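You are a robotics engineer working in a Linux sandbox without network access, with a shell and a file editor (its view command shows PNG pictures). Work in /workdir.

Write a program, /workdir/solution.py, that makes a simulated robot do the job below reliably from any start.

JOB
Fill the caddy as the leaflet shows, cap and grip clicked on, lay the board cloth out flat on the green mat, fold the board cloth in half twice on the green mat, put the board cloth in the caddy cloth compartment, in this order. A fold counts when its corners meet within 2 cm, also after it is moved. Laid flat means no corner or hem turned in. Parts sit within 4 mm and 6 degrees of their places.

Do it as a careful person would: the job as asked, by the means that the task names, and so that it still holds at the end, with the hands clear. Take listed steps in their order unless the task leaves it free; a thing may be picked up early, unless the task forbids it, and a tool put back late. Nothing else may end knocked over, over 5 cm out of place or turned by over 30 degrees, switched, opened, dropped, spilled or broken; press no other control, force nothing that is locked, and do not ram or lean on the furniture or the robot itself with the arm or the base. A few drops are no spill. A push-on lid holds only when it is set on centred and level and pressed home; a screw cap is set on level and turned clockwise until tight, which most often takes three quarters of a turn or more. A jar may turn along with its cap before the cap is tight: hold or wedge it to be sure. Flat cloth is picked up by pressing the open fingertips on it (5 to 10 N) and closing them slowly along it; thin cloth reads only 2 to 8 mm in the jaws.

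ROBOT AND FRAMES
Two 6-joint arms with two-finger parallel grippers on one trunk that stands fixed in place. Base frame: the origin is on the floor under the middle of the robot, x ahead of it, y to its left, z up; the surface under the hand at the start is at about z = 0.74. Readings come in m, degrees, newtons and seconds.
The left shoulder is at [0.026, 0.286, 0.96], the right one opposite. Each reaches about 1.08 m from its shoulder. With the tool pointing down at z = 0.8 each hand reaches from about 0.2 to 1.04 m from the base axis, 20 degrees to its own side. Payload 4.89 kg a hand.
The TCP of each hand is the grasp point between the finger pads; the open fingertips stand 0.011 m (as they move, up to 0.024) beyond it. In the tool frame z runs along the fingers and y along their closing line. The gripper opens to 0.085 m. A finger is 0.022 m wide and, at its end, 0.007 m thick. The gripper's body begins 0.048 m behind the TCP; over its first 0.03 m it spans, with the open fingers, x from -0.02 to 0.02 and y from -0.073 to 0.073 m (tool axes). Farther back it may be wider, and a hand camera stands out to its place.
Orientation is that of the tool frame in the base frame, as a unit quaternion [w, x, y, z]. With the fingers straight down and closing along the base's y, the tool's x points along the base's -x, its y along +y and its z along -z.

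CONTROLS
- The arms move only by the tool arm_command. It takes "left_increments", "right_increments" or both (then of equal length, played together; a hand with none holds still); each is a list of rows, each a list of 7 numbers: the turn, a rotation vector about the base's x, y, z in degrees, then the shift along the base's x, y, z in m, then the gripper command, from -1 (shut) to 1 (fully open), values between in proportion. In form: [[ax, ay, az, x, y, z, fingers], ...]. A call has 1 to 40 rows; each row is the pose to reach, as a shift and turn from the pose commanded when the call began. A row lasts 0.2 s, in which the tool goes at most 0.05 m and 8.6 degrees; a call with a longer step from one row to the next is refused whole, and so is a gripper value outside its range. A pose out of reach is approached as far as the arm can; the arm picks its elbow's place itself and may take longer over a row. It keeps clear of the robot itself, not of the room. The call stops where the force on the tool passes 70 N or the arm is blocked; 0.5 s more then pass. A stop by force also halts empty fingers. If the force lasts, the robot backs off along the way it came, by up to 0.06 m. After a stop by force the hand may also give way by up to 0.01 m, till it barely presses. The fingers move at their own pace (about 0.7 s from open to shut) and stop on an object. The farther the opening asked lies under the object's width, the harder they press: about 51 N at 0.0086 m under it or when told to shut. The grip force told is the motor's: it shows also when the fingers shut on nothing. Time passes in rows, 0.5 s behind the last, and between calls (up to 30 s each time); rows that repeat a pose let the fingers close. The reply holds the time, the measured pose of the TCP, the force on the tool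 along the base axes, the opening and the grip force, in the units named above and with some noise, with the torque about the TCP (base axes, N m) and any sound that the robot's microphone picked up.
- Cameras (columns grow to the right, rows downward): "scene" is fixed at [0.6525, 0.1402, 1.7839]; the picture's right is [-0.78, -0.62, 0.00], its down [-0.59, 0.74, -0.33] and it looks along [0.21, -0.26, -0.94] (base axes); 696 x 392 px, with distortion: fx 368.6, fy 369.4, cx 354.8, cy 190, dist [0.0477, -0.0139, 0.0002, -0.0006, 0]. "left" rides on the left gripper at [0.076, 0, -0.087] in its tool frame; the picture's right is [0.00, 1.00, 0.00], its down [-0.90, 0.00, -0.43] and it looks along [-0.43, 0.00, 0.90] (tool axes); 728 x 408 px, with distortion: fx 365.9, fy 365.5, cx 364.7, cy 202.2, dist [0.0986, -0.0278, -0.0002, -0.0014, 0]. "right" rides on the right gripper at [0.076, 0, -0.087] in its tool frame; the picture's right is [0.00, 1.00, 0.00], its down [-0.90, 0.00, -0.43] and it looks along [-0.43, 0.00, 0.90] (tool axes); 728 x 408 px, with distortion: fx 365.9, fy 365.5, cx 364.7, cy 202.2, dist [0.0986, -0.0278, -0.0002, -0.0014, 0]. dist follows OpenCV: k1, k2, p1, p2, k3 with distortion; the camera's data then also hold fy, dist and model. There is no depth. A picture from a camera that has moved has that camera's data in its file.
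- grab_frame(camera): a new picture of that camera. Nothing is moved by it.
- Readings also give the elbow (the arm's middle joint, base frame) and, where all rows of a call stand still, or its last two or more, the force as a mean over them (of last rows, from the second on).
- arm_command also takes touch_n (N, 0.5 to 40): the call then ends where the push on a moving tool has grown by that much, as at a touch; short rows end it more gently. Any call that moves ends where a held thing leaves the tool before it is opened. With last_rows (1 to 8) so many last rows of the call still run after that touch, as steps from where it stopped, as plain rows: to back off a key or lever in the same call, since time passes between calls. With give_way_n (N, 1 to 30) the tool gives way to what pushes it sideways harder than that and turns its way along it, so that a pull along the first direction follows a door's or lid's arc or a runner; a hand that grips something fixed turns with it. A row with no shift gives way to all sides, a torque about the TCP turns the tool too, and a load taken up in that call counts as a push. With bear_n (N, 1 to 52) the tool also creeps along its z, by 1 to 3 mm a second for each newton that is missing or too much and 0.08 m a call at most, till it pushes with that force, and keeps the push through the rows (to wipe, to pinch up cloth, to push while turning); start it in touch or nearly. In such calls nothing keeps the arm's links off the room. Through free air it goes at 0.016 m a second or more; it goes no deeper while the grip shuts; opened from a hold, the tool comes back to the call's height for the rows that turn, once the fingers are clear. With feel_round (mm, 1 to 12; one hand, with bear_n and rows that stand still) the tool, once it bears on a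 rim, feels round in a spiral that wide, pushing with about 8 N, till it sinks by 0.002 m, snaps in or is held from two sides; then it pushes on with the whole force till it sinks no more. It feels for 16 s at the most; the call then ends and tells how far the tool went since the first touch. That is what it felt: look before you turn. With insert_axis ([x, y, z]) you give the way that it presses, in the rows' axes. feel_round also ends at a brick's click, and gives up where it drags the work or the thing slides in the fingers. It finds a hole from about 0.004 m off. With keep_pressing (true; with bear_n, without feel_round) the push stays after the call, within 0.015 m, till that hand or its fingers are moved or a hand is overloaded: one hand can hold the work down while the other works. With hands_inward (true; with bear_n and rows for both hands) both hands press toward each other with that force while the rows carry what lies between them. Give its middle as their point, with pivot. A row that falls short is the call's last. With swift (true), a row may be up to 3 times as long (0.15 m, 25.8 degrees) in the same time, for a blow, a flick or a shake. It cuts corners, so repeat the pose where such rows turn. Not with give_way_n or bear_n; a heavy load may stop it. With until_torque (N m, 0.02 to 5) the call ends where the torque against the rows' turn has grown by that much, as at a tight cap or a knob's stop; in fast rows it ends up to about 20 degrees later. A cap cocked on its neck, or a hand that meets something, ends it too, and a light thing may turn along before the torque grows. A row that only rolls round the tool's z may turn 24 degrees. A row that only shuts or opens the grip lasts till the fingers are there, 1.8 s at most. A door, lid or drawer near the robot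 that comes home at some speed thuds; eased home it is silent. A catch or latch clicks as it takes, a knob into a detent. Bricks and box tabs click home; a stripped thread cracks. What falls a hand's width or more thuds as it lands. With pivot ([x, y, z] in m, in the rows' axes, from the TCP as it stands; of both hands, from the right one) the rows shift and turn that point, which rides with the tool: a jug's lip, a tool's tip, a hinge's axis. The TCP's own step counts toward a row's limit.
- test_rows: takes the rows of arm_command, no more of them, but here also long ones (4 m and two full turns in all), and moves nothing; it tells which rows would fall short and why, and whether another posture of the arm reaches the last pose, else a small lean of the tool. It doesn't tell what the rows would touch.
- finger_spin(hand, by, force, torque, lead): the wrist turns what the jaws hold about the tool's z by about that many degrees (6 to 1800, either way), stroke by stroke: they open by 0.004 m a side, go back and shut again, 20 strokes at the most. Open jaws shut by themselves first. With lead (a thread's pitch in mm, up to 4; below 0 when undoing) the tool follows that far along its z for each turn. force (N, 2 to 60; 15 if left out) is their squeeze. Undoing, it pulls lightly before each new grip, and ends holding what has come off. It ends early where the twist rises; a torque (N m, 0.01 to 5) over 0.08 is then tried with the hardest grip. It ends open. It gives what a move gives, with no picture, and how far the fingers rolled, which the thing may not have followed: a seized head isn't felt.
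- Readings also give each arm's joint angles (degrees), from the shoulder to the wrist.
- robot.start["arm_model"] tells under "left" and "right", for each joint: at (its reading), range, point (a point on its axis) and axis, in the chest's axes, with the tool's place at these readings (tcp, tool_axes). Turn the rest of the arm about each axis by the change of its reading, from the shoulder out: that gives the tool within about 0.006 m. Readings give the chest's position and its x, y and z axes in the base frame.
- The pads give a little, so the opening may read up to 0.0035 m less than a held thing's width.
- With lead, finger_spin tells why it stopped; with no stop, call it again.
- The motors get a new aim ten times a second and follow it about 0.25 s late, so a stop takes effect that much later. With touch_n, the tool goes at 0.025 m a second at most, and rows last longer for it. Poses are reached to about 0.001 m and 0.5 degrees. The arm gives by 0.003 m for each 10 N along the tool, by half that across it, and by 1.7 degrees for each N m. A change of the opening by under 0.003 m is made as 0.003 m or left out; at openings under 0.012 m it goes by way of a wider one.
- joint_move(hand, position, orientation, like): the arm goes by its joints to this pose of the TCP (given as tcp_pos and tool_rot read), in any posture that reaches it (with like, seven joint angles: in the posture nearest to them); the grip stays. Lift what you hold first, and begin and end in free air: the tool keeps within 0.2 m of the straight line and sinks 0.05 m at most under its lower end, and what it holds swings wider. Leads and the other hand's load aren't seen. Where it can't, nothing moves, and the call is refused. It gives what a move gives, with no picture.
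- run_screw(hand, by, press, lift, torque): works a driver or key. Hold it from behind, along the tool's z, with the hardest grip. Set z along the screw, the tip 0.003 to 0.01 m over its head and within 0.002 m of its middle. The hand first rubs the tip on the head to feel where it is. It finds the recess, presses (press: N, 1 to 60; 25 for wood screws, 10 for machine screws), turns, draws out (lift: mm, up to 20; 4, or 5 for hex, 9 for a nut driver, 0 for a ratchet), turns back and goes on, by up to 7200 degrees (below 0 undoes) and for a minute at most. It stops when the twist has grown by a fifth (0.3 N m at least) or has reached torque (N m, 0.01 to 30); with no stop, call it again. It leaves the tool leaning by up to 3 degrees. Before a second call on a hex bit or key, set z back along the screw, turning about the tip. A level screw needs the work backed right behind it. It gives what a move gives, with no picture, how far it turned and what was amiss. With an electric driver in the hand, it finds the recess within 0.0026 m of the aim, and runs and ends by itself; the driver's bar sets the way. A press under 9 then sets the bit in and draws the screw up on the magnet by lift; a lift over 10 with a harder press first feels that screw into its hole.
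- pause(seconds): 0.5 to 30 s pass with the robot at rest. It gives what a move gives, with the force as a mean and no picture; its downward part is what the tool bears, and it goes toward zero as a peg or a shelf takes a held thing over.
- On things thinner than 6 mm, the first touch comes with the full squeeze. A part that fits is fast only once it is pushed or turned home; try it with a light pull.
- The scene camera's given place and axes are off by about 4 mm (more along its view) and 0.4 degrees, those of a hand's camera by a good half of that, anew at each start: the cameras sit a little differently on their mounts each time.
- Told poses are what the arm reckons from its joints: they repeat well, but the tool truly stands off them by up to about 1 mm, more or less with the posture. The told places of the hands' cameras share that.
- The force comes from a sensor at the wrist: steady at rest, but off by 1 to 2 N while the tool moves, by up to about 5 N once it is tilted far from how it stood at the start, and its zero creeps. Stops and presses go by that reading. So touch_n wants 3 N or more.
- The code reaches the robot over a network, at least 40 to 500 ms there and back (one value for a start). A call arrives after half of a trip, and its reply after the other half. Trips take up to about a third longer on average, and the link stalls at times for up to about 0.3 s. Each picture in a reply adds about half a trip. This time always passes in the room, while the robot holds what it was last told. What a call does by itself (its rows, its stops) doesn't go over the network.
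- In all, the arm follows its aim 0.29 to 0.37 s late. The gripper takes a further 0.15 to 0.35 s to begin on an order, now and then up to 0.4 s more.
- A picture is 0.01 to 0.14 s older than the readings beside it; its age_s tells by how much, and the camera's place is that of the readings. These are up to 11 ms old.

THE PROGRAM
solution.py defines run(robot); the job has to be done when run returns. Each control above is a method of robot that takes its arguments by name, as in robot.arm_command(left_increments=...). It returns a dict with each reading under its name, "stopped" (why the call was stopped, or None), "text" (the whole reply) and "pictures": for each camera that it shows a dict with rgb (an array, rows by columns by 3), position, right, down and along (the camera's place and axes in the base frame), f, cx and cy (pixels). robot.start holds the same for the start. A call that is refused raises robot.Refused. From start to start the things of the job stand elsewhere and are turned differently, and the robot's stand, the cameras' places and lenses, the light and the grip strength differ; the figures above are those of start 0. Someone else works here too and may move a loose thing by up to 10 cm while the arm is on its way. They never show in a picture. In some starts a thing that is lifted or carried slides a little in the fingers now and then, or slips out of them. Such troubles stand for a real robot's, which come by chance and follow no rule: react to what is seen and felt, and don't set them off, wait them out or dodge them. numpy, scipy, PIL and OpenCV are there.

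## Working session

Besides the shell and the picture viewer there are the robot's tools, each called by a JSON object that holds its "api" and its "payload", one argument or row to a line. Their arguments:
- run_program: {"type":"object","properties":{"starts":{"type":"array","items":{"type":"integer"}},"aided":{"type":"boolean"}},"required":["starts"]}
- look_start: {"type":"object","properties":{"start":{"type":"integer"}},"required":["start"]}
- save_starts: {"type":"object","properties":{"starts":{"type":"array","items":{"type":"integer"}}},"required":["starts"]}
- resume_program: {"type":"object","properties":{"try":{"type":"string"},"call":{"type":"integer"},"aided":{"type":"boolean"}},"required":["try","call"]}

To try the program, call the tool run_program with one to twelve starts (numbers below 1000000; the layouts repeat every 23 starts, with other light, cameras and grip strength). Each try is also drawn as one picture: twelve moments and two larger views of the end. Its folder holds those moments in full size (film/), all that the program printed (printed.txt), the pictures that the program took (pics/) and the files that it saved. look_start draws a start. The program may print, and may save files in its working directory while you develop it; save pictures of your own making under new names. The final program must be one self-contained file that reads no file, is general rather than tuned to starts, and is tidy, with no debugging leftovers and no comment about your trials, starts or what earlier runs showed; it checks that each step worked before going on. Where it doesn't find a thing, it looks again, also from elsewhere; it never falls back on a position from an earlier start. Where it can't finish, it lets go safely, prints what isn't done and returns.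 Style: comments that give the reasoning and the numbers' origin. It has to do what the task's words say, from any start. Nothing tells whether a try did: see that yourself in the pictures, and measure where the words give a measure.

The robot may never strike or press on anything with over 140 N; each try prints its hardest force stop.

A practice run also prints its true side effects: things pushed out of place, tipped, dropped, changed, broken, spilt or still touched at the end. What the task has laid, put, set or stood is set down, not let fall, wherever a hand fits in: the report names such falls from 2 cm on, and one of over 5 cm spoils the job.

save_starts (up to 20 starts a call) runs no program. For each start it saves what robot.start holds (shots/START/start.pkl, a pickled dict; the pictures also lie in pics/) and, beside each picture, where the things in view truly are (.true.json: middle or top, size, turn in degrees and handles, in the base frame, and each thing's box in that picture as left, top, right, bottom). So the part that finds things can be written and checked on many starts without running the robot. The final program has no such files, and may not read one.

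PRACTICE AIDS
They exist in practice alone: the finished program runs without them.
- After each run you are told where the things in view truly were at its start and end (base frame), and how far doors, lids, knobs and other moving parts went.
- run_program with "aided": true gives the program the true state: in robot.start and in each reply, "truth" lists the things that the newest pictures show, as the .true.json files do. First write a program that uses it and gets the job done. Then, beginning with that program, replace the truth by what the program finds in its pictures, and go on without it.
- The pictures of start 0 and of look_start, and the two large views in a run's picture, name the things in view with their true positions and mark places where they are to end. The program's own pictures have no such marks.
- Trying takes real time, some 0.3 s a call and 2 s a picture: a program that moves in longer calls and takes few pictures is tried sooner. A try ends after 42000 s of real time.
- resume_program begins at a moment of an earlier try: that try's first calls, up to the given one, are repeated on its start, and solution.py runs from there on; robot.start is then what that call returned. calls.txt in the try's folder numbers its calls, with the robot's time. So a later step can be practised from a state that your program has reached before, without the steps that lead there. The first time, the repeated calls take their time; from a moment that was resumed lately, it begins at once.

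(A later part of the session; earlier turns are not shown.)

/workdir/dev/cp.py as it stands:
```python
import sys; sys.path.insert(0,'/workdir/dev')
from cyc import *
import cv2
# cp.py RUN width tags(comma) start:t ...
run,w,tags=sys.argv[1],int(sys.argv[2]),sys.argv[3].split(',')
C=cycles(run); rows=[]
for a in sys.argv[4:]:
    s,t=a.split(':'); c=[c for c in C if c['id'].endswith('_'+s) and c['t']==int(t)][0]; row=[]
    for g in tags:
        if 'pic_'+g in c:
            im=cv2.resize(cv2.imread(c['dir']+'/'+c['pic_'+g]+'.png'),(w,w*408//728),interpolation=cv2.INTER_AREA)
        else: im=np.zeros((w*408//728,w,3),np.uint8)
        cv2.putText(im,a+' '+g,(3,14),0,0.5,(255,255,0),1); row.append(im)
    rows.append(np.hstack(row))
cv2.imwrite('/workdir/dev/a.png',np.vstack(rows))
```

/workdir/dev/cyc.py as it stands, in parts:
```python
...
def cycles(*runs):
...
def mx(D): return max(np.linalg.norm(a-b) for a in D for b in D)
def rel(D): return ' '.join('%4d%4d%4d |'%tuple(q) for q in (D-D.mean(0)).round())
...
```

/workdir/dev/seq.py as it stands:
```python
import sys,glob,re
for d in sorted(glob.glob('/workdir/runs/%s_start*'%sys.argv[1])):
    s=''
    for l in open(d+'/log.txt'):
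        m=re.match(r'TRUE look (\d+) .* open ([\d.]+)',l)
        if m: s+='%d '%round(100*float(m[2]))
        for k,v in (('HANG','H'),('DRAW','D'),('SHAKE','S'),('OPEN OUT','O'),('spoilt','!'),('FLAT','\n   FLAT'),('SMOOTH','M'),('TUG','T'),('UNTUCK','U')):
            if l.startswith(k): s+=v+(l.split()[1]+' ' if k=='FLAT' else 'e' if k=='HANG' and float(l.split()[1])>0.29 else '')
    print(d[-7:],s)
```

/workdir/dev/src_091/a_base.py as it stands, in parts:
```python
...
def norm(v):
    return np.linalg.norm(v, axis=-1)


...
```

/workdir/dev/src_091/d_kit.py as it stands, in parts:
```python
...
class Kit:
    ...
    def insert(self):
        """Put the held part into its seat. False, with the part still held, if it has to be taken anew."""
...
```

{"api": "run_program", "payload": {
  "starts": [108,109,111,112,113,114,117,118,121,122,126,128],
  "aided": true
}}

```text
start 108: the program ran to its end; ended at 1519 s after 635 calls; force stops 0; side effects: none; picture: runs/093_start108/film.png
truly, at the start (base frame, m): kit caddy middle [0.861, -0.049, 0.76], turned -146.0 degrees; kit pen middle [0.945, -0.428, 0.812], turned -90.0 degrees; kit pen middle [0.945, -0.336, 0.812], turned -90.0 degrees; kit pen middle [0.945, -0.474, 0.812], turned -90.0 degrees; kit pen middle [0.945, -0.382, 0.812], turned -90.0 degrees; cleaner bottle middle [1.096, -0.428, 0.798], turned 85.0 degrees; eraser pad middle [0.708, -0.369, 0.751], turned -89.0 degrees; spray cap middle [1.03, -0.331, 0.755], turned 135.0 degrees; eraser grip middle [0.734, -0.497, 0.751], turned -98.0 degrees; board cloth middle [0.871, 0.356, 0.758], its own corners [[0.759, 0.333, 0.741], [0.866, 0.318, 0.742], [0.961, 0.454, 0.743], [0.857, 0.277, 0.741]], 26% lying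 open; green mat top [0.835, 0.108, 0.742], turned -90.0 degrees; caddy cloth compartment top [0.832, -0.006, 0.747], turned -146.0 degrees
truly, at the end (base frame, m): kit caddy middle [0.754, -0.294, 0.758], turned -90.0 degrees; kit pen middle [0.888, -0.211, 0.812], turned 6.0 degrees; kit pen middle [0.888, -0.247, 0.812], turned 40.0 degrees; kit pen middle [0.888, -0.283, 0.812], turned 0.0 degrees; kit pen middle [0.888, -0.319, 0.812], turned 2.0 degrees; cleaner bottle middle [0.859, -0.367, 0.803], turned 152.0 degrees; eraser pad middle [0.835, -0.259, 0.782], turned -90.0 degrees; spray cap middle [0.859, -0.367, 0.851], turned -158.0 degrees; eraser grip middle [0.835, -0.259, 0.797], turned -90.0 degrees; board cloth middle [0.746, 0.111, 0.76], its own corners [[0.841, 0.202, 0.746], [0.699, 0.085, 0.759], [0.666, 0.113, 0.746], [0.784, 0.245, 0.754]], 27% lying open; green mat top [0.835, 0.108, 0.742], turned -90.0 degrees; caddy cloth compartment top [0.702, -0.294, 0.744], turned -90.0 degrees
NOT IN PLACE bottle
   found bottle [ 0.799  -0.1969  0.7462] 1.0000
DONE filling the caddy 341
Not done: spreading, folding and stowing the cloth, because time cap.

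start 109: the program ran to its end; ended at 1548 s after 670 calls; force stops 0; side effects: none; picture: runs/093_start109/film.png
truly, at the start (base frame, m): kit caddy middle [0.802, -0.192, 0.759], turned -113.0 degrees; kit pen middle [0.945, -0.478, 0.812], turned -90.0 degrees; kit pen middle [0.945, -0.386, 0.812], turned -90.0 degrees; kit pen middle [0.945, -0.524, 0.812], turned -90.0 degrees; kit pen middle [0.945, -0.432, 0.812], turned -90.0 degrees; cleaner bottle middle [0.94, -0.602, 0.798], turned -160.0 degrees; eraser pad middle [0.636, -0.46, 0.751], turned 87.0 degrees; spray cap middle [0.831, -0.431, 0.755], turned -4.0 degrees; eraser grip middle [0.78, -0.587, 0.751], turned 138.0 degrees; board cloth middle [0.86, 0.245, 0.763], its own corners [[0.778, 0.173, 0.745], [0.845, 0.239, 0.741], [0.872, 0.368, 0.742], [0.866, 0.179, 0.743]], 19% lying open; green mat top [0.835, 0.058, 0.742], turned -90.0 degrees; caddy cloth compartment top [0.755, -0.171, 0.745], turned -113.0 degrees
truly, at the end (base frame, m): kit caddy middle [0.753, -0.301, 0.758], turned -90.0 degrees; kit pen middle [0.888, -0.22, 0.812], turned -48.0 degrees; kit pen middle [0.888, -0.256, 0.812], turned 43.0 degrees; kit pen middle [0.887, -0.292, 0.812], turned -3.0 degrees; kit pen middle [0.887, -0.327, 0.812], turned 0.0 degrees; cleaner bottle middle [0.857, -0.376, 0.803], turned -118.0 degrees; eraser pad middle [0.836, -0.266, 0.782], turned 90.0 degrees; spray cap middle [0.857, -0.376, 0.851], turned 30.0 degrees; eraser grip middle [0.836, -0.266, 0.797], turned -90.0 degrees; board cloth middle [0.687, 0.052, 0.753], its own corners [[0.723, -0.057, 0.753], [0.798, 0.173, 0.743], [0.723, 0.192, 0.745], [0.699, -0.071, 0.762]], 44% lying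 open; green mat top [0.835, 0.058, 0.742], turned -90.0 degrees; caddy cloth compartment top [0.701, -0.301, 0.744], turned -90.0 degrees
MOVED grip False
DONE filling the caddy 295
Not done: spreading, folding and stowing the cloth, because time cap.

start 111: the program ran to its end; ended at 1526 s after 628 calls; force stops 0; side effects: none; picture: runs/093_start111/film.png
truly, at the start (base frame, m): kit caddy middle [0.745, -0.111, 0.76], turned -170.0 degrees; kit pen middle [0.945, -0.428, 0.812], turned -90.0 degrees; kit pen middle [0.945, -0.336, 0.812], turned -90.0 degrees; kit pen middle [0.945, -0.474, 0.812], turned -90.0 degrees; kit pen middle [0.945, -0.382, 0.812], turned -90.0 degrees; cleaner bottle middle [0.865, -0.376, 0.798], turned -69.0 degrees; eraser pad middle [1.04, -0.467, 0.751], turned -120.0 degrees; spray cap middle [0.687, -0.394, 0.755], turned 105.0 degrees; eraser grip middle [0.77, -0.488, 0.751], turned 153.0 degrees; board cloth middle [0.833, 0.367, 0.76], its own corners [[0.729, 0.318, 0.741], [0.835, 0.364, 0.741], [0.917, 0.474, 0.741], [0.836, 0.306, 0.741]], 22% lying open; green mat top [0.835, 0.108, 0.742], turned -90.0 degrees; caddy cloth compartment top [0.735, -0.06, 0.746], turned -170.0 degrees
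truly, at the end (base frame, m): kit caddy middle [0.754, -0.291, 0.758], turned -89.0 degrees; kit pen middle [0.887, -0.208, 0.812], turned 7.0 degrees; kit pen middle [0.888, -0.244, 0.812], turned 43.0 degrees; kit pen middle [0.888, -0.28, 0.812], turned 8.0 degrees; kit pen middle [0.889, -0.316, 0.812], turned -3.0 degrees; cleaner bottle middle [0.859, -0.363, 0.803], turned 24.0 degrees; eraser pad middle [0.835, -0.256, 0.782], turned -90.0 degrees; spray cap middle [0.859, -0.363, 0.851], turned -161.0 degrees; eraser grip middle [0.835, -0.256, 0.797], turned -90.0 degrees; board cloth middle [0.807, 0.14, 0.757], its own corners [[0.792, 0.158, 0.743], [0.905, 0.119, 0.764], [0.758, 0.134, 0.75], [0.658, 0.148, 0.743]], 36% lying open; green mat top [0.835, 0.108, 0.742], turned -90.0 degrees; caddy cloth compartment top [0.702, -0.292, 0.744], turned -89.0 degrees
SLIPPED grip 119.2000 [ 0.77   -0.4886  0.768 ]
   found grip [ 0.7055 -0.4611  0.74  ] 1.0000
DONE filling the caddy 337
Not done: spreading, folding and stowing the cloth, because time cap.

start 112: the program ran to its end; ended at 1549 s after 652 calls; force stops 0; side effects: none; picture: runs/093_start112/film.png
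truly, at the start (base frame, m): kit caddy middle [0.876, -0.032, 0.76], turned -152.0 degrees; kit pen middle [0.945, -0.428, 0.812], turned -90.0 degrees; kit pen middle [0.945, -0.336, 0.812], turned -90.0 degrees; kit pen middle [0.945, -0.474, 0.812], turned -90.0 degrees; kit pen middle [0.945, -0.382, 0.812], turned -90.0 degrees; cleaner bottle middle [1.022, -0.536, 0.798], turned -98.0 degrees; eraser pad middle [0.681, -0.345, 0.751], turned 91.0 degrees; spray cap middle [0.875, -0.475, 0.755], turned 24.0 degrees; eraser grip middle [0.797, -0.384, 0.751], turned 154.0 degrees; board cloth middle [0.835, 0.378, 0.76], its own corners [[0.767, 0.287, 0.741], [0.861, 0.357, 0.741], [0.846, 0.514, 0.741], [0.879, 0.317, 0.75]], 21% lying open; green mat top [0.835, 0.108, 0.742], turned -90.0 degrees; caddy cloth compartment top [0.852, 0.015, 0.747], turned -152.0 degrees
truly, at the end (base frame, m): kit caddy middle [0.754, -0.294, 0.758], turned -90.0 degrees; kit pen middle [0.887, -0.211, 0.812], turned 23.0 degrees; kit pen middle [0.888, -0.248, 0.812], turned 41.0 degrees; kit pen middle [0.888, -0.284, 0.812], turned -1.0 degrees; kit pen middle [0.888, -0.32, 0.812], turned -4.0 degrees; cleaner bottle middle [0.859, -0.368, 0.803], turned -6.0 degrees; eraser pad middle [0.835, -0.259, 0.782], turned 90.0 degrees; spray cap middle [0.859, -0.368, 0.851], turned 112.0 degrees; eraser grip middle [0.835, -0.259, 0.797], turned -90.0 degrees; board cloth middle [0.712, 0.078, 0.747], its own corners [[0.699, 0.257, 0.75], [0.676, 0.003, 0.759], [0.877, -0.039, 0.767], [0.61, 0.025, 0.753]], 47% lying open; green mat top [0.835, 0.108, 0.742], turned -90.0 degrees; caddy cloth compartment top [0.702, -0.295, 0.744], turned -90.0 degrees
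DONE filling the caddy 305
Not done: spreading, folding and stowing the cloth, because time cap.

start 113: the program ran to its end; ended at 1544 s after 617 calls; force stops 0; side effects: none; picture: runs/093_start113/film.png
truly, at the start (base frame, m): kit caddy middle [0.804, -0.158, 0.759], turned -97.0 degrees; kit pen middle [0.945, -0.478, 0.812], turned -90.0 degrees; kit pen middle [0.945, -0.386, 0.812], turned -90.0 degrees; kit pen middle [0.945, -0.524, 0.812], turned -90.0 degrees; kit pen middle [0.945, -0.432, 0.812], turned -90.0 degrees; cleaner bottle middle [1.039, -0.176, 0.798], turned 113.0 degrees; eraser pad middle [0.782, -0.405, 0.751], turned 174.0 degrees; spray cap middle [0.745, -0.338, 0.755], turned -43.0 degrees; eraser grip middle [0.836, -0.644, 0.751], turned -23.0 degrees; board cloth middle [0.867, 0.278, 0.762], its own corners [[0.743, 0.261, 0.743], [0.884, 0.273, 0.741], [0.904, 0.383, 0.741], [0.884, 0.178, 0.749]], 21% lying open; green mat top [0.835, 0.058, 0.742], turned -90.0 degrees; caddy cloth compartment top [0.753, -0.151, 0.746], turned -97.0 degrees
truly, at the end (base frame, m): kit caddy middle [0.755, -0.301, 0.758], turned -90.0 degrees; kit pen middle [0.89, -0.221, 0.812], turned -39.0 degrees; kit pen middle [0.89, -0.257, 0.812], turned 43.0 degrees; kit pen middle [0.889, -0.292, 0.812], turned -1.0 degrees; kit pen middle [0.889, -0.329, 0.812], turned -5.0 degrees; cleaner bottle middle [0.859, -0.377, 0.803], turned 115.0 degrees; eraser pad middle [0.838, -0.267, 0.782], turned -90.0 degrees; spray cap middle [0.859, -0.377, 0.851], turned -30.0 degrees; eraser grip middle [0.838, -0.267, 0.797], turned 90.0 degrees; board cloth middle [0.764, 0.111, 0.761], its own corners [[0.656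, 0.018, 0.743], [0.758, 0.189, 0.743], [0.858, 0.229, 0.741], [0.717, 0.188, 0.751]], 30% lying open; green mat top [0.835, 0.058, 0.742], turned -90.0 degrees; caddy cloth compartment top [0.703, -0.301, 0.744], turned -90.0 degrees
DONE filling the caddy 320
Not done: spreading, folding and stowing the cloth, because time cap.

start 114: the program ran to its end; ended at 1533 s after 620 calls; force stops 0; side effects: none; picture: runs/093_start114/film.png
truly, at the start (base frame, m): kit caddy middle [0.828, -0.1, 0.76], turned -70.0 degrees; kit pen middle [0.945, -0.428, 0.812], turned -90.0 degrees; kit pen middle [0.945, -0.336, 0.812], turned -90.0 degrees; kit pen middle [0.945, -0.474, 0.812], turned -90.0 degrees; kit pen middle [0.945, -0.382, 0.812], turned -90.0 degrees; cleaner bottle middle [0.842, -0.543, 0.798], turned -91.0 degrees; eraser pad middle [0.645, -0.319, 0.751], turned 151.0 degrees; spray cap middle [0.68, -0.435, 0.755], turned 51.0 degrees; eraser grip middle [0.831, -0.327, 0.751], turned -60.0 degrees; board cloth middle [0.815, 0.403, 0.761], its own corners [[0.741, 0.312, 0.744], [0.815, 0.401, 0.741], [0.82, 0.545, 0.741], [0.841, 0.337, 0.757]], 20% lying open; green mat top [0.835, 0.108, 0.742], turned -90.0 degrees; caddy cloth compartment top [0.779, -0.118, 0.745], turned -70.0 degrees
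truly, at the end (base frame, m): kit caddy middle [0.753, -0.293, 0.758], turned -89.0 degrees; kit pen middle [0.886, -0.209, 0.812], turned -70.0 degrees; kit pen middle [0.886, -0.245, 0.812], turned 41.0 degrees; kit pen middle [0.887, -0.281, 0.812], turned -1.0 degrees; kit pen middle [0.887, -0.317, 0.812], turned -3.0 degrees; cleaner bottle middle [0.858, -0.365, 0.803], turned -81.0 degrees; eraser pad middle [0.834, -0.258, 0.782], turned 91.0 degrees; spray cap middle [0.858, -0.365, 0.851], turned 56.0 degrees; eraser grip middle [0.834, -0.258, 0.797], turned -89.0 degrees; board cloth middle [0.647, 0.019, 0.745], its own corners [[0.735, 0.069, 0.745], [0.736, 0.065, 0.743], [0.728, 0.067, 0.743], [0.727, 0.072, 0.759]], 26% lying open; green mat top [0.835, 0.108, 0.742], turned -90.0 degrees; caddy cloth compartment top [0.701, -0.294, 0.744], turned -89.0 degrees
DONE filling the caddy 341
Not done: spreading, folding and stowing the cloth, because time cap.

start 117: the program ran to its end; ended at 1739 s after 786 calls; force stops 0; side effects: none; picture: runs/093_start117/film.png
truly, at the start (base frame, m): kit caddy middle [0.76, -0.118, 0.759], turned -177.0 degrees; kit pen middle [0.945, -0.428, 0.812], turned -90.0 degrees; kit pen middle [0.945, -0.336, 0.812], turned -90.0 degrees; kit pen middle [0.945, -0.474, 0.812], turned -90.0 degrees; kit pen middle [0.945, -0.382, 0.812], turned -90.0 degrees; cleaner bottle middle [0.968, -0.253, 0.798], turned -42.0 degrees; eraser pad middle [0.825, -0.399, 0.751], turned -119.0 degrees; spray cap middle [1.024, -0.455, 0.755], turned 141.0 degrees; eraser grip middle [0.737, -0.581, 0.751], turned 166.0 degrees; board cloth middle [0.87, 0.356, 0.76], its own corners [[0.759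, 0.319, 0.741], [0.872, 0.333, 0.741], [0.947, 0.454, 0.741], [0.874, 0.292, 0.742]], 23% lying open; green mat top [0.835, 0.108, 0.742], turned -90.0 degrees; caddy cloth compartment top [0.758, -0.066, 0.746], turned -177.0 degrees
truly, at the end (base frame, m): kit caddy middle [0.754, -0.295, 0.758], turned -90.0 degrees; kit pen middle [0.888, -0.213, 0.812], turned 10.0 degrees; kit pen middle [0.889, -0.249, 0.812], turned 37.0 degrees; kit pen middle [0.888, -0.285, 0.812], turned 9.0 degrees; kit pen middle [0.888, -0.321, 0.812], turned 6.0 degrees; cleaner bottle middle [0.859, -0.369, 0.803], turned 41.0 degrees; eraser pad middle [0.835, -0.26, 0.782], turned -90.0 degrees; spray cap middle [0.859, -0.369, 0.851], turned -114.0 degrees; eraser grip middle [0.835, -0.26, 0.797], turned -90.0 degrees; board cloth middle [0.689, -0.294, 0.748], its own corners [[0.764, -0.228, 0.763], [0.736, -0.239, 0.747], [0.761, -0.227, 0.746], [0.76, -0.233, 0.758]], 27% lying open; green mat top [0.835, 0.108, 0.742], turned -90.0 degrees; caddy cloth compartment top [0.702, -0.294, 0.744], turned -90.0 degrees
SLIPPED bottle 116.1000 [ 0.9098 -0.2524  0.9821]
   found bottle [ 0.9323 -0.2507  0.74  ] 1.0000
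DONE filling the caddy 280
Not done: spreading, folding and stowing the cloth, because time cap.

start 118: the program ran to its end; ended at 1580 s after 713 calls; force stops 0; side effects: none; picture: runs/093_start118/film.png
truly, at the start (base frame, m): kit caddy middle [0.765, -0.004, 0.76], turned -161.0 degrees; kit pen middle [0.945, -0.328, 0.812], turned -90.0 degrees; kit pen middle [0.945, -0.236, 0.812], turned -90.0 degrees; kit pen middle [0.945, -0.374, 0.812], turned -90.0 degrees; kit pen middle [0.945, -0.282, 0.812], turned -90.0 degrees; cleaner bottle middle [0.837, -0.258, 0.798], turned -160.0 degrees; eraser pad middle [0.697, -0.271, 0.751], turned -45.0 degrees; spray cap middle [1.033, -0.386, 0.755], turned -31.0 degrees; eraser grip middle [0.875, -0.49, 0.751], turned -152.0 degrees; board cloth middle [0.877, 0.426, 0.759], its own corners [[0.771, 0.399, 0.741], [0.873, 0.407, 0.741], [0.978, 0.521, 0.741], [0.863, 0.364, 0.743]], 26% lying open; green mat top [0.835, 0.208, 0.742], turned -90.0 degrees; caddy cloth compartment top [0.748, 0.046, 0.746], turned -161.0 degrees
truly, at the end (base frame, m): kit caddy middle [0.756, -0.194, 0.758], turned -90.0 degrees; kit pen middle [0.89, -0.112, 0.812], turned -3.0 degrees; kit pen middle [0.891, -0.148, 0.812], turned 44.0 degrees; kit pen middle [0.89, -0.184, 0.812], turned -2.0 degrees; kit pen middle [0.89, -0.22, 0.812], turned -8.0 degrees; cleaner bottle middle [0.86, -0.267, 0.803], turned -76.0 degrees; eraser pad middle [0.839, -0.16, 0.782], turned 90.0 degrees; spray cap middle [0.86, -0.267, 0.851], turned 59.0 degrees; eraser grip middle [0.839, -0.16, 0.797], turned -90.0 degrees; board cloth middle [0.773, 0.144, 0.748], its own corners [[0.851,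 0.212, 0.745], [0.845, 0.213, 0.743], [0.815, 0.228, 0.743], [0.829, 0.222, 0.76]], 28% lying open; green mat top [0.835, 0.208, 0.742], turned -90.0 degrees; caddy cloth compartment top [0.704, -0.194, 0.744], turned -90.0 degrees
MOVED pad False
DONE filling the caddy 279
Not done: spreading, folding and stowing the cloth, because time cap.

start 121: the program ran to its end; ended at 1534 s after 622 calls; force stops 0; side effects: none; picture: runs/093_start121/film.png
truly, at the start (base frame, m): kit caddy middle [0.814, -0.053, 0.76], turned -120.0 degrees; kit pen middle [0.945, -0.428, 0.812], turned -90.0 degrees; kit pen middle [0.945, -0.336, 0.812], turned -90.0 degrees; kit pen middle [0.945, -0.474, 0.812], turned -90.0 degrees; kit pen middle [0.945, -0.382, 0.812], turned -90.0 degrees; cleaner bottle middle [1.032, -0.283, 0.798], turned 111.0 degrees; eraser pad middle [1.009, -0.597, 0.751], turned -135.0 degrees; spray cap middle [0.739, -0.352, 0.755], turned 40.0 degrees; eraser grip middle [0.786, -0.541, 0.751], turned -32.0 degrees; board cloth middle [0.824, 0.338, 0.76], its own corners [[0.771, 0.249, 0.744], [0.809, 0.329, 0.741], [0.829, 0.483, 0.741], [0.876, 0.272, 0.745]], 20% lying open; green mat top [0.835, 0.108, 0.742], turned -90.0 degrees; caddy cloth compartment top [0.769, -0.026, 0.746], turned -120.0 degrees
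truly, at the end (base frame, m): kit caddy middle [0.756, -0.297, 0.758], turned -90.0 degrees; kit pen middle [0.889, -0.215, 0.812], turned -12.0 degrees; kit pen middle [0.889, -0.251, 0.812], turned 42.0 degrees; kit pen middle [0.89, -0.286, 0.812], turned 2.0 degrees; kit pen middle [0.889, -0.323, 0.812], turned -6.0 degrees; cleaner bottle middle [0.861, -0.371, 0.803], turned 147.0 degrees; eraser pad middle [0.838, -0.262, 0.782], turned -90.0 degrees; spray cap middle [0.861, -0.371, 0.851], turned 81.0 degrees; eraser grip middle [0.838, -0.262, 0.797], turned 90.0 degrees; board cloth middle [0.751, 0.095, 0.756], its own corners [[0.812, 0.175, 0.743], [0.74, 0.13, 0.769], [0.66, 0.052, 0.743], [0.785, 0.222, 0.743]], 30% lying open; green mat top [0.835, 0.108, 0.742], turned -90.0 degrees; caddy cloth compartment top [0.704, -0.297, 0.744], turned -90.0 degrees
DONE filling the caddy 335
Not done: spreading, folding and stowing the cloth, because time cap.

start 122: the program ran to its end; ended at 283 s after 170 calls; force stops 0; side effects: none; picture: runs/093_start122/film.png
truly, at the start (base frame, m): kit caddy middle [0.852, -0.168, 0.758], turned 89.0 degrees; kit pen middle [0.945, -0.428, 0.812], turned -90.0 degrees; kit pen middle [0.945, -0.336, 0.812], turned -90.0 degrees; kit pen middle [0.945, -0.474, 0.812], turned -90.0 degrees; kit pen middle [0.945, -0.382, 0.812], turned -90.0 degrees; cleaner bottle middle [0.76, -0.556, 0.798], turned 147.0 degrees; eraser pad middle [0.667, -0.383, 0.751], turned -44.0 degrees; spray cap middle [0.872, -0.501, 0.755], turned 79.0 degrees; eraser grip middle [0.817, -0.414, 0.751], turned -89.0 degrees; board cloth middle [0.788, 0.344, 0.759], its own corners [[0.676, 0.307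, 0.741], [0.779, 0.323, 0.741], [0.885, 0.449, 0.741], [0.791, 0.267, 0.744]], 26% lying open; green mat top [0.835, 0.108, 0.742], turned -90.0 degrees; caddy cloth compartment top [0.904, -0.169, 0.744], turned 89.0 degrees
truly, at the end (base frame, m): kit caddy middle [0.851, -0.168, 0.758], turned 89.0 degrees; kit pen middle [0.945, -0.428, 0.812], turned -90.0 degrees; kit pen middle [0.945, -0.336, 0.812], turned -90.0 degrees; kit pen middle [0.945, -0.474, 0.812], turned -90.0 degrees; kit pen middle [0.945, -0.382, 0.812], turned -90.0 degrees; cleaner bottle middle [0.76, -0.556, 0.798], turned 147.0 degrees; eraser pad middle [0.768, -0.199, 0.782], turned -91.0 degrees; spray cap middle [0.872, -0.501, 0.755], turned 79.0 degrees; eraser grip middle [0.817, -0.414, 0.751], turned -89.0 degrees; board cloth middle [0.788, 0.344, 0.759], its own corners [[0.676, 0.307, 0.741], [0.779, 0.323, 0.741], [0.885, 0.449, 0.741], [0.791, 0.267, 0.744]], 26% lying open; green mat top [0.835, 0.108, 0.742], turned -90.0 degrees; caddy cloth compartment top [0.903, -0.169, 0.744], turned 89.0 degrees
NOT IN PLACE pad
   found pad [ 0.7705 -0.1994  0.7869] 0.9428
SLIPPED pad 111.3000 [ 0.7696 -0.1895  0.813 ]
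   found pad [ 0.7705 -0.1992  0.7884] 0.9288
SLIPPED pad 151.2000 [ 0.7717 -0.188   0.8146]
   found pad [ 0.7706 -0.2021  0.7873] 0.9226
SLIPPED pad 190.8000 [ 0.7714 -0.2132  0.8129]
   found pad [ 0.7692 -0.2003  0.7767] 0.9742
SLIPPED pad 213.6000 [ 0.7724 -0.2069  0.8073]
   found pad [ 0.7694 -0.2016  0.7824] 0.9942
SLIPPED pad 240.0000 [ 0.7681 -0.2015  0.8104]
   found pad [ 0.7692 -0.2019  0.7824] 0.9942
SLIPPED pad 265.8000 [ 0.7688 -0.2016  0.8101]
   found pad [ 0.7681 -0.1999  0.7768] 0.9917
Not done: filling the caddy, because the pad is not in its place.

start 126: the program ran to its end; ended at 1620 s after 693 calls; force stops 0; side effects: none; picture: runs/093_start126/film.png
truly, at the start (base frame, m): kit caddy middle [0.781, -0.127, 0.76], turned 167.0 degrees; kit pen middle [0.945, -0.428, 0.812], turned -90.0 degrees; kit pen middle [0.945, -0.336, 0.812], turned -90.0 degrees; kit pen middle [0.945, -0.474, 0.812], turned -90.0 degrees; kit pen middle [0.945, -0.382, 0.812], turned -90.0 degrees; cleaner bottle middle [0.87, -0.523, 0.798], turned -34.0 degrees; eraser pad middle [0.756, -0.466, 0.751], turned 89.0 degrees; spray cap middle [0.966, -0.162, 0.755], turned -58.0 degrees; eraser grip middle [1.066, -0.376, 0.751], turned -135.0 degrees; board cloth middle [0.834, 0.303, 0.76], its own corners [[0.743, 0.262, 0.743], [0.836, 0.3, 0.741], [0.885, 0.395, 0.749], [0.846, 0.228, 0.743]], 23% lying open; green mat top [0.835, 0.108, 0.742], turned -90.0 degrees; caddy cloth compartment top [0.793, -0.076, 0.746], turned 167.0 degrees
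truly, at the end (base frame, m): kit caddy middle [0.753, -0.29, 0.758], turned -90.0 degrees; kit pen middle [0.886, -0.207, 0.812], turned 23.0 degrees; kit pen middle [0.887, -0.243, 0.812], turned 39.0 degrees; kit pen middle [0.887, -0.279, 0.812], turned 25.0 degrees; kit pen middle [0.887, -0.315, 0.812], turned 15.0 degrees; cleaner bottle middle [0.858, -0.363, 0.803], turned 95.0 degrees; eraser pad middle [0.834, -0.255, 0.782], turned -90.0 degrees; spray cap middle [0.858, -0.363, 0.851], turned 41.0 degrees; eraser grip middle [0.834, -0.255, 0.797], turned -90.0 degrees; board cloth middle [0.693, -0.299, 0.75], its own corners [[0.761, -0.238, 0.783], [0.76, -0.233, 0.748], [0.77, -0.234, 0.749], [0.742, -0.271, 0.76]], 26% lying open; green mat top [0.835, 0.108, 0.742], turned -90.0 degrees; caddy cloth compartment top [0.701, -0.291, 0.744], turned -90.0 degrees
DONE filling the caddy 294
Not done: spreading, folding and stowing the cloth, because time cap.

start 128: the program ran to its end; ended at 1540 s after 648 calls; force stops 0; side effects: none; picture: runs/093_start128/film.png
truly, at the start (base frame, m): kit caddy middle [0.765, -0.077, 0.76], turned -157.0 degrees; kit pen middle [0.945, -0.428, 0.812], turned -90.0 degrees; kit pen middle [0.945, -0.336, 0.812], turned -90.0 degrees; kit pen middle [0.945, -0.474, 0.812], turned -90.0 degrees; kit pen middle [0.945, -0.382, 0.812], turned -90.0 degrees; cleaner bottle middle [0.974, -0.558, 0.798], turned 176.0 degrees; eraser pad middle [0.7, -0.323, 0.751], turned -18.0 degrees; spray cap middle [0.797, -0.525, 0.755], turned -133.0 degrees; eraser grip middle [0.837, -0.413, 0.751], turned 146.0 degrees; board cloth middle [0.836, 0.305, 0.762], its own corners [[0.749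, 0.251, 0.743], [0.848, 0.287, 0.741], [0.877, 0.395, 0.743], [0.868, 0.23, 0.743]], 19% lying open; green mat top [0.835, 0.108, 0.742], turned -90.0 degrees; caddy cloth compartment top [0.744, -0.029, 0.746], turned -157.0 degrees
truly, at the end (base frame, m): kit caddy middle [0.755, -0.296, 0.758], turned -90.0 degrees; kit pen middle [0.889, -0.214, 0.812], turned -5.0 degrees; kit pen middle [0.889, -0.25, 0.812], turned 53.0 degrees; kit pen middle [0.889, -0.286, 0.812], turned 6.0 degrees; kit pen middle [0.889, -0.323, 0.812], turned -1.0 degrees; cleaner bottle middle [0.859, -0.37, 0.803], turned -91.0 degrees; eraser pad middle [0.837, -0.261, 0.782], turned 90.0 degrees; spray cap middle [0.859, -0.37, 0.851], turned -44.0 degrees; eraser grip middle [0.837, -0.261, 0.797], turned -90.0 degrees; board cloth middle [0.788, 0.159, 0.758], its own corners [[0.89, 0.282, 0.748], [0.75, 0.254, 0.75], [0.652, 0.013, 0.75], [0.776, 0.199, 0.75]], 32% lying open; green mat top [0.835, 0.108, 0.742], turned -90.0 degrees; caddy cloth compartment top [0.703, -0.296, 0.744], turned -90.0 degrees
SLIPPED pad 60.2000 [ 0.6992 -0.3226  0.8969]
   found pad [ 0.7037 -0.3238  0.74  ] 1.0000
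MOVED cap False
DONE filling the caddy 324
Not done: spreading, folding and stowing the cloth, because time cap.
```

```bash
cd /workdir; python3 dev/seq.py 093; cat > dev/cy2.py <<'E'
import sys; sys.path.insert(0,'/workdir/dev')
from cyc import *
for c in cycles(*sys.argv[1:]):
    f=c.get('fold1'); P=c['P']
    print(c['id'][4:],c['t'],'f1',None if f is None else round(max(np.linalg.norm(f[0]-f[1]),np.linalg.norm(f[2]-f[3]))),c['strips'],c.get('g_ridge'),*P.values(),*c['notes'],c.get('end','')[:3])
    for k,D in c.get('all',[]):
        if k in ('FOLD2','edge','STOWED'):
            print('  %-6s'%k,rel(D).replace(' |','|'),round(mx(D)),*c.get('est_'+k,''),*((c.get('g_scooped'),c.get('g_faces')) if k=='edge' else ''))
E
python3 dev/cy2.py 093
```

```text
tart108 26 !30 S42 He48 48 H77 77 H77 77 D100 H79 79 D100 
   FLAT753 52 27 27 27 S40 H39 He43 43 H76 76 D100 
   FLAT1152 52 26 27 27 S36 S33 S33 S29 S27 
tart109 19 O35 S36 S45 H62 H76 76 D100 
   FLAT575 51 26 26 27 27 S22 S25 S26 S40 H46 46 H71 71 D100 
   FLAT1132 51 27 26 26 !26 S38 H40 H42 H44 
tart111 22 O61 H74 H76 76 D100 
   FLAT602 51 27 27 27 27 S26 S34 S36 He56 H!56 H76 76 D99 
   FLAT1197 51 25 26 28 28 S36 
tart112 21 O23 S33 S32 He43 H75 H78 78 H79 79 D100 
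   FLAT704 51 51 H79 79 D100 
   FLAT826 51 26 27 28 28 S27 S32 S37 He47 47 H!49 49 H!25 S31 S34 He43 43 H47 
tart113 21 O50 H83 H77 77 D99 
   FLAT540 52 27 25 27 27 S28 S25 S30 S35 S41 H38 S33 He!33 33 S31 S28 S29 S44 H49 He45 H40 S32 S30 S30 
tart114 20 O19 S37 He48 H78 H76 76 D100 
   FLAT654 51 27 27 26 26 S33 S28 S32 S31 S37 H51 H76 76 H!76 76 H76 76 D100 
   FLAT1353 50 27 26 26 
tart117 23 O54 H65 H70 H67 H73 H74 74 H80 80 H78 78 D100 100 
   FLAT728 50 26 26 26 26 S23 S20 S34 S34 S54 H43 H63 H68 H75 75 H77 77 H77 77 D98 98 
   FLAT1495 51 27 26 27 27 
tart118 26 O63 H74 H78 78 D100 
   FLAT492 52 28 26 26 26 S29 S38 H49 H73 73 H79 79 D100 
   FLAT993 52 52 H79 79 D100 
   FLAT1116 51 27 26 S52 H69 H77 77 D99 
   FLAT1442 51 28 28 
tart121 20 O59 S27 S40 H47 H73 73 H78 78 D100 100 H79 79 D98 H77 77 D98 98 H77 77 D98 98 S44 H!45 H74 H77 77 D100 100 H77 77 D100 100 H78 78 D99 H76 76 D98 98 S23 S30 
tart122 
tart126 23 O62 H71 H77 77 D99 
   FLAT537 51 25 26 26 26 S28 S37 S37 H42 42 H60 H!37 37 S27 S32 S51 H53 H74 H76 76 D100 
   FLAT1369 51 26 26 26 26 
tart128 19 O54 H62 H77 77 D100 
   FLAT535 52 50 H!36 S27 S23 S45 H57 H76 76 D99 
   FLAT936 52 26 27 27 27 S24 S16 S43 H32 S28 S31 S!20 20 S19 S32 
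108 753 f1 10 [0, 6] [2.4, 3.6] 40 0.018 7 LOST SPO
  FOLD2   -16  -6  -3|    8   4  -2|    6   2   0|    2   2   6| 26 11 [-6, 5, 8] [154, 150]
108 1152 f1 8 [0, 6] [2.4, 3.6] 40 0.018 2 LOST SPO
  FOLD2    -6   0  -8|    4   3  -4|    3  -3   6|   -2   1   6| 17 18 [-5, 5, 17] [154, 149]
109 575 f1 7 [0, 0, 0, 4] [4.4, 4.7] 40 0.018 7 0.008 SPO
  FOLD2    -6   1  -3|    2  -2   0|    4  -1   2|   -1   1   2| 11 10 [-6, 7, 3] [153, 148]
  edge     -3   2  -4|    3  -2   0|    4  -3   2|   -5   2   2| 10 [2.1, 2.9] [3.1, 3.1]
  STOWED  -21   4  -6|    0  -1   4|   15  -5  -2|    6   2   5| 37 13 [-10, 8, 5] [158, 154]
109 1132 f1 5 [0, 8] [4.7, 5.7] 40 0.018 2 LOST SPO
  FOLD2    -4   0  -4|    0  -1  -3|    6  -1   0|   -2   2   7| 12 12 [-9, 7, 4] [153, 150]
111 602 f1 5 [0, 0, 10] [2.4, 3.6] 40 0.022 7 0.008 SPO
  FOLD2    -8   2  -1|    8  -4  -1|    9  -2   0|   -9   2   2| 19 20 [-19, 6, 1] [162, 150]
  edge     -7   5  -1|    9  -5  -1|    8  -4   0|   -9   3   2| 20 [6.0, 4.4] [3.6, 3.2]
  STOWED  -14   6   0|    3  -5   0|   13  -4   0|   -1   4   2| 29 17 [-14, 10, 2] [163, 153]
111 1197 f1 14 [0, 4, 6] [2.4, 3.6] 40 0.018 7 0. SPO
  FOLD2    -6   3  -8|    3  -3  -3|    6   2   0|   -4  -1  11| 20 12 [12, -1, 3] [154, 148]
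  edge     -5   4  -9|    5  -4  -2|    9   0   0|  -10   0  11| 22 [2.0, 2.7] [4.0, 3.6]
  STOWED  -12  11  -6|    6  -5  -3|   10  -4  -1|   -4  -3  11| 27 21 [-15, 6, 13] [162, 160]
112 704 f1 10 [] None SPO
112 826 f1 7 [0, 4] [4.4, 3.9] 40 0.018 7 0.008 SPO
  FOLD2   -12   2  -2|    6  -2  -2|    4  -2   0|    2   1   4| 17 7 [-6, 4, 3] [155, 150]
  edge     -8   2  -2|    8  -6   0|    7  -4   1|   -8   8   2| 21 [2.3, 3.7] [3.2, 3.2]
  STOWED  -51 -22  -3|    8   5  -3|   22   1  -3|   20  17  10| 82 25 [-6, 22, 8] [158, 155]
113 540 f1 4 [0, 8] [2.7, 3.5] 40 0.018 7 0.008 ACC
  FOLD2    -6  -1  -2|    3   0  -2|    5   1   0|   -2   0   4| 11 10 [-9, 3, 2] [154, 151]
  edge     -5  -1  -2|    3   0  -2|    5   1   0|   -3   1   4| 10 [8.5, 2.5] [4.5, 2.7]
  STOWED   -9  -4  -1|    1  -3  -1|    7   4  -1|    2   2   4| 18 7 [-7, 1, 2] [154, 153]
114 654 f1 7 [0, 6] [3.2, 4.0] 40 0.022 7 0.008 ACC
  FOLD2    -4  -1  -2|    2   0  -1|    4   1   1|   -2  -1   3| 9 8 [-7, 3, 2] [154, 149]
  edge     -1   0  -3|    2   0  -1|    4  -1   1|   -4   0   3| 8 [6.0, 3.2] [3.6, 4.4]
  STOWED  -24   4  -2|   10   1  -2|   12  -3  -2|    3  -1   5| 37 10 [-8, 3, 6] [152, 149]
114 1353 f1 21 [0, 6] [2.4, 3.6] 40 0.018 2 LOST SPO
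  FOLD2    -4  -2  -6|    4  -4  -6|    3   6   0|   -2   0  12| 20 13 [-6, -4, 10] [156, 149]
117 728 f1 20 [0, 8] [2.3, 3.6] 40 0.018 7 0. ACC
  FOLD2    -1   0  -8|    5   1  -7|   -4  -6   7|    1   5   8| 18 11 [-7, 7, 5] [154, 151]
  edge      2  -1  -8|    4   2  -6|   -6  -7   7|    0   5   8| 18 [4.3, 3.2] [4.3, 3.2]
  STOWED    0   0  -7|    3   4  -5|   -7  -8   6|    4   4   6| 19 3 [0, 2, 0] [153, 149]
117 1495 f1 14 [0, 8] [2.9, 3.6] 40 0.018 7 0. ACC
  FOLD2   -13  -1 -10|    8   3  -5|    2  -3   4|    2   1  10| 25 22 [-8, 13, 16] [154, 150]
  edge    -11 -10  -6|    4   4  -4|    5   1   4|    3   5   6| 24 [2.3, 3.2] [4.3, 3.2]
  STOWED  -19  -7  -6|    6   5  -8|    5  -1   4|    9   4  10| 34 3 [2, 1, 2] [153, 151]
118 492 f1 4 [0, 0, 4] [2.3, 3.5] 40 0.018 2 0.008 ACC
  FOLD2    -5   0  -1|    4  -2  -1|    4   2   0|   -2  -2   3| 9 9 [-8, 2, 1] [155, 151]
  edge     -4   4  -2|    6  -2  -2|    4  -2   0|   -6   0   3| 14 [2.0, 3.5] [3.5, 3.2]
  STOWED  -10   5  -2|    2   1  -2|    6  -3  -1|    2  -3   5| 18 14 [10, -8, 4] [157, 152]
118 993 f1 9 [] None SPO
118 1116 f1 4 [0, 4] [2.3, 3.5] 40 0.018 2 LOST SPO
  FOLD2    -5   0  -2|    2   2   0|    5  -2   1|   -1   0   2| 11 10 [-8, 6, 2] [155, 150]
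118 1442 f1 16 [0, 5] [2.0, 3.5] 40 SPO
  FOLD2   -20   9  -5|   10  -6  -5|   16  -7  -3|   -6   3  12| 39 28 [-26, 10, 6] [165, 151]
126 537 f1 4 [0, 4] [2.4, 3.6] 40 0.022 2 0. SPO
  FOLD2    -4  -8  -2|    4  -2  -2|    2   8   0|   -2   2   4| 17 8 [-4, -6, 4] [153, 144]
  edge     -4  -4  -2|    6  -3  -2|    5   3   2|   -7   4   4| 16 [3.2, 4.8] [3.2, 3.6]
  STOWED  -10   3  -3|    5  -4  -3|    7   0   2|   -3   1   5| 18 11 [-10, 5, 2] [160, 154]
126 1369 f1 31 [0, 5] [5.6, 4.3] 40 0.022 7 0.008 SPO
  FOLD2     0   1 -10|    8   7  -8|  -12 -12   8|    4   5  10| 31 13 [-7, 5, 10] [152, 148]
  edge      0   6  -8|   12   4 -10|   -8 -16   8|   -4   6  10| 33 [4.3, 3.2] [3.2, 3.6]
  STOWED    2  11 -12|   12  10 -11|  -16 -27   0|    3   6  23| 48 27 [-11, -3, 25] [152, 153]
128 535 f1 6 [0, 4, 4, 4] [0.0, 0.0] 40 SPO
128 936 f1 13 [4] [1.5, 3.2] 40 0.022 7 0. SPO
  FOLD2   -22 -12  -2|   10  -2  -2|    7   8  -2|    4   5   8| 35 7 [-6, 3, 2] [153, 149]
  edge    -18 -10  -2|   12  -5  -2|   10   4  -2|   -3  11   7| 31 [2.9, 2.9] [3.6, 2.9]
  STOWED  -46 -32  -1|   18   4  -2|   20   8  -1|    8  20   4| 78 17 [-10, 13, 3] [158, 157]
```

```bash
cd /workdir; python3 dev/cp.py 093 400 edge,faces,over,layT 109:575 112:826 114:654 117:1495 128:936 113:540
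python3 - <<'E'
import sys; sys.path.insert(0,'/workdir/dev')
from cyc import *
for c in cycles('093'):
    if 'over' in c: print(c['id'][4:],'%4d'%c['t'],'turned',rel(c['turned'])[:14],rel(c['FOLD2'])[:14],'over',rel(c['over']),c['over'].mean(0).round()[[0,2]],'lay',rel(c['layT'])[:14],c['layT'][2,0], c['P']['low'])
E
```

```text
109  575 turned  -23  -2   2 |   -6   1  -3 | over  -21   4   3 |    3  -6  -5 |    5  -4  -6 |   12   6   8 | [762. 787.] lay  -22   4  -6 | 772.0 0.008
111  602 turned   -6   2   4 |   -8   2  -1 | over   -3   6   4 |   -6  -3  -8 |    6  -5  -8 |    4   2  12 | [753. 786.] lay  -14   6   0 | 776.0 0.008
111 1197 turned  -10   8   4 |   -6   3  -8 | over  -13  10   4 |   -3  -5  -6 |   -1  -2 -10 |   17  -3  11 | [767. 789.] lay  -12  11  -6 | 779.0 0.
112  826 turned  -18  -1   8 |  -12   2  -2 | over   -6   1   4 |   -1  -2  -8 |    0  -7  -6 |    7   9  10 | [760. 787.] lay  -51 -22  -4 | 764.0 0.008
113  540 turned   -6  -4   2 |   -6  -1  -2 | over   -4  -5   2 |   -2  -1  -4 |    1   4  -4 |    5   1   6 | [762. 794.] lay  -10  -4  -1 | 769.0 0.008
114  654 turned  -21  -6   1 |   -4  -1  -2 | over  -19   0  -2 |    5   3  -2 |    6   0  -4 |    7  -3   8 | [756. 782.] lay  -24   3  -2 | 773.0 0.008
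117  728 turned  -14  -2  -1 |   -1   0  -8 | over  -11  -4  -4 |   -8   2  -4 |    5  -6   4 |   15   6   4 | [761. 798.] lay   -1   0  -7 | 752.0 0.
117 1495 turned  -13 -12   3 |  -13  -1 -10 | over  -11 -12   5 |   -3   3  -7 |    5   0   0 |    9   8   2 | [766. 799.] lay  -20  -8  -6 | 759.0 0.
118  492 turned   -3   0   3 |   -5   0  -1 | over   -2   4   3 |   -2   0  -6 |    0  -2  -4 |    6  -2   7 | [764. 788.] lay  -10   5  -2 | 774.0 0.008
126  537 turned  -10  -6   2 |   -4  -8  -2 | over   -8   0   2 |   -4  -4  -9 |    2   1  -6 |   10   4  12 | [770. 787.] lay   -9   2  -3 | 776.0 0.
126 1369 turned  -16  -8  -2 |    0   1 -10 | over  -10   4   0 |   -6   2 -13 |    4 -18   7 |   12  10   5 | [774. 792.] lay    1  12 -12 | 743.0 0.008
128  936 turned  -30 -12   8 |  -22 -12  -2 | over  -22 -10  15 |    2  -3 -13 |    2   1  -9 |   18  12   7 | [760. 788.] lay  -46 -32   0 | 780.0 0.
```

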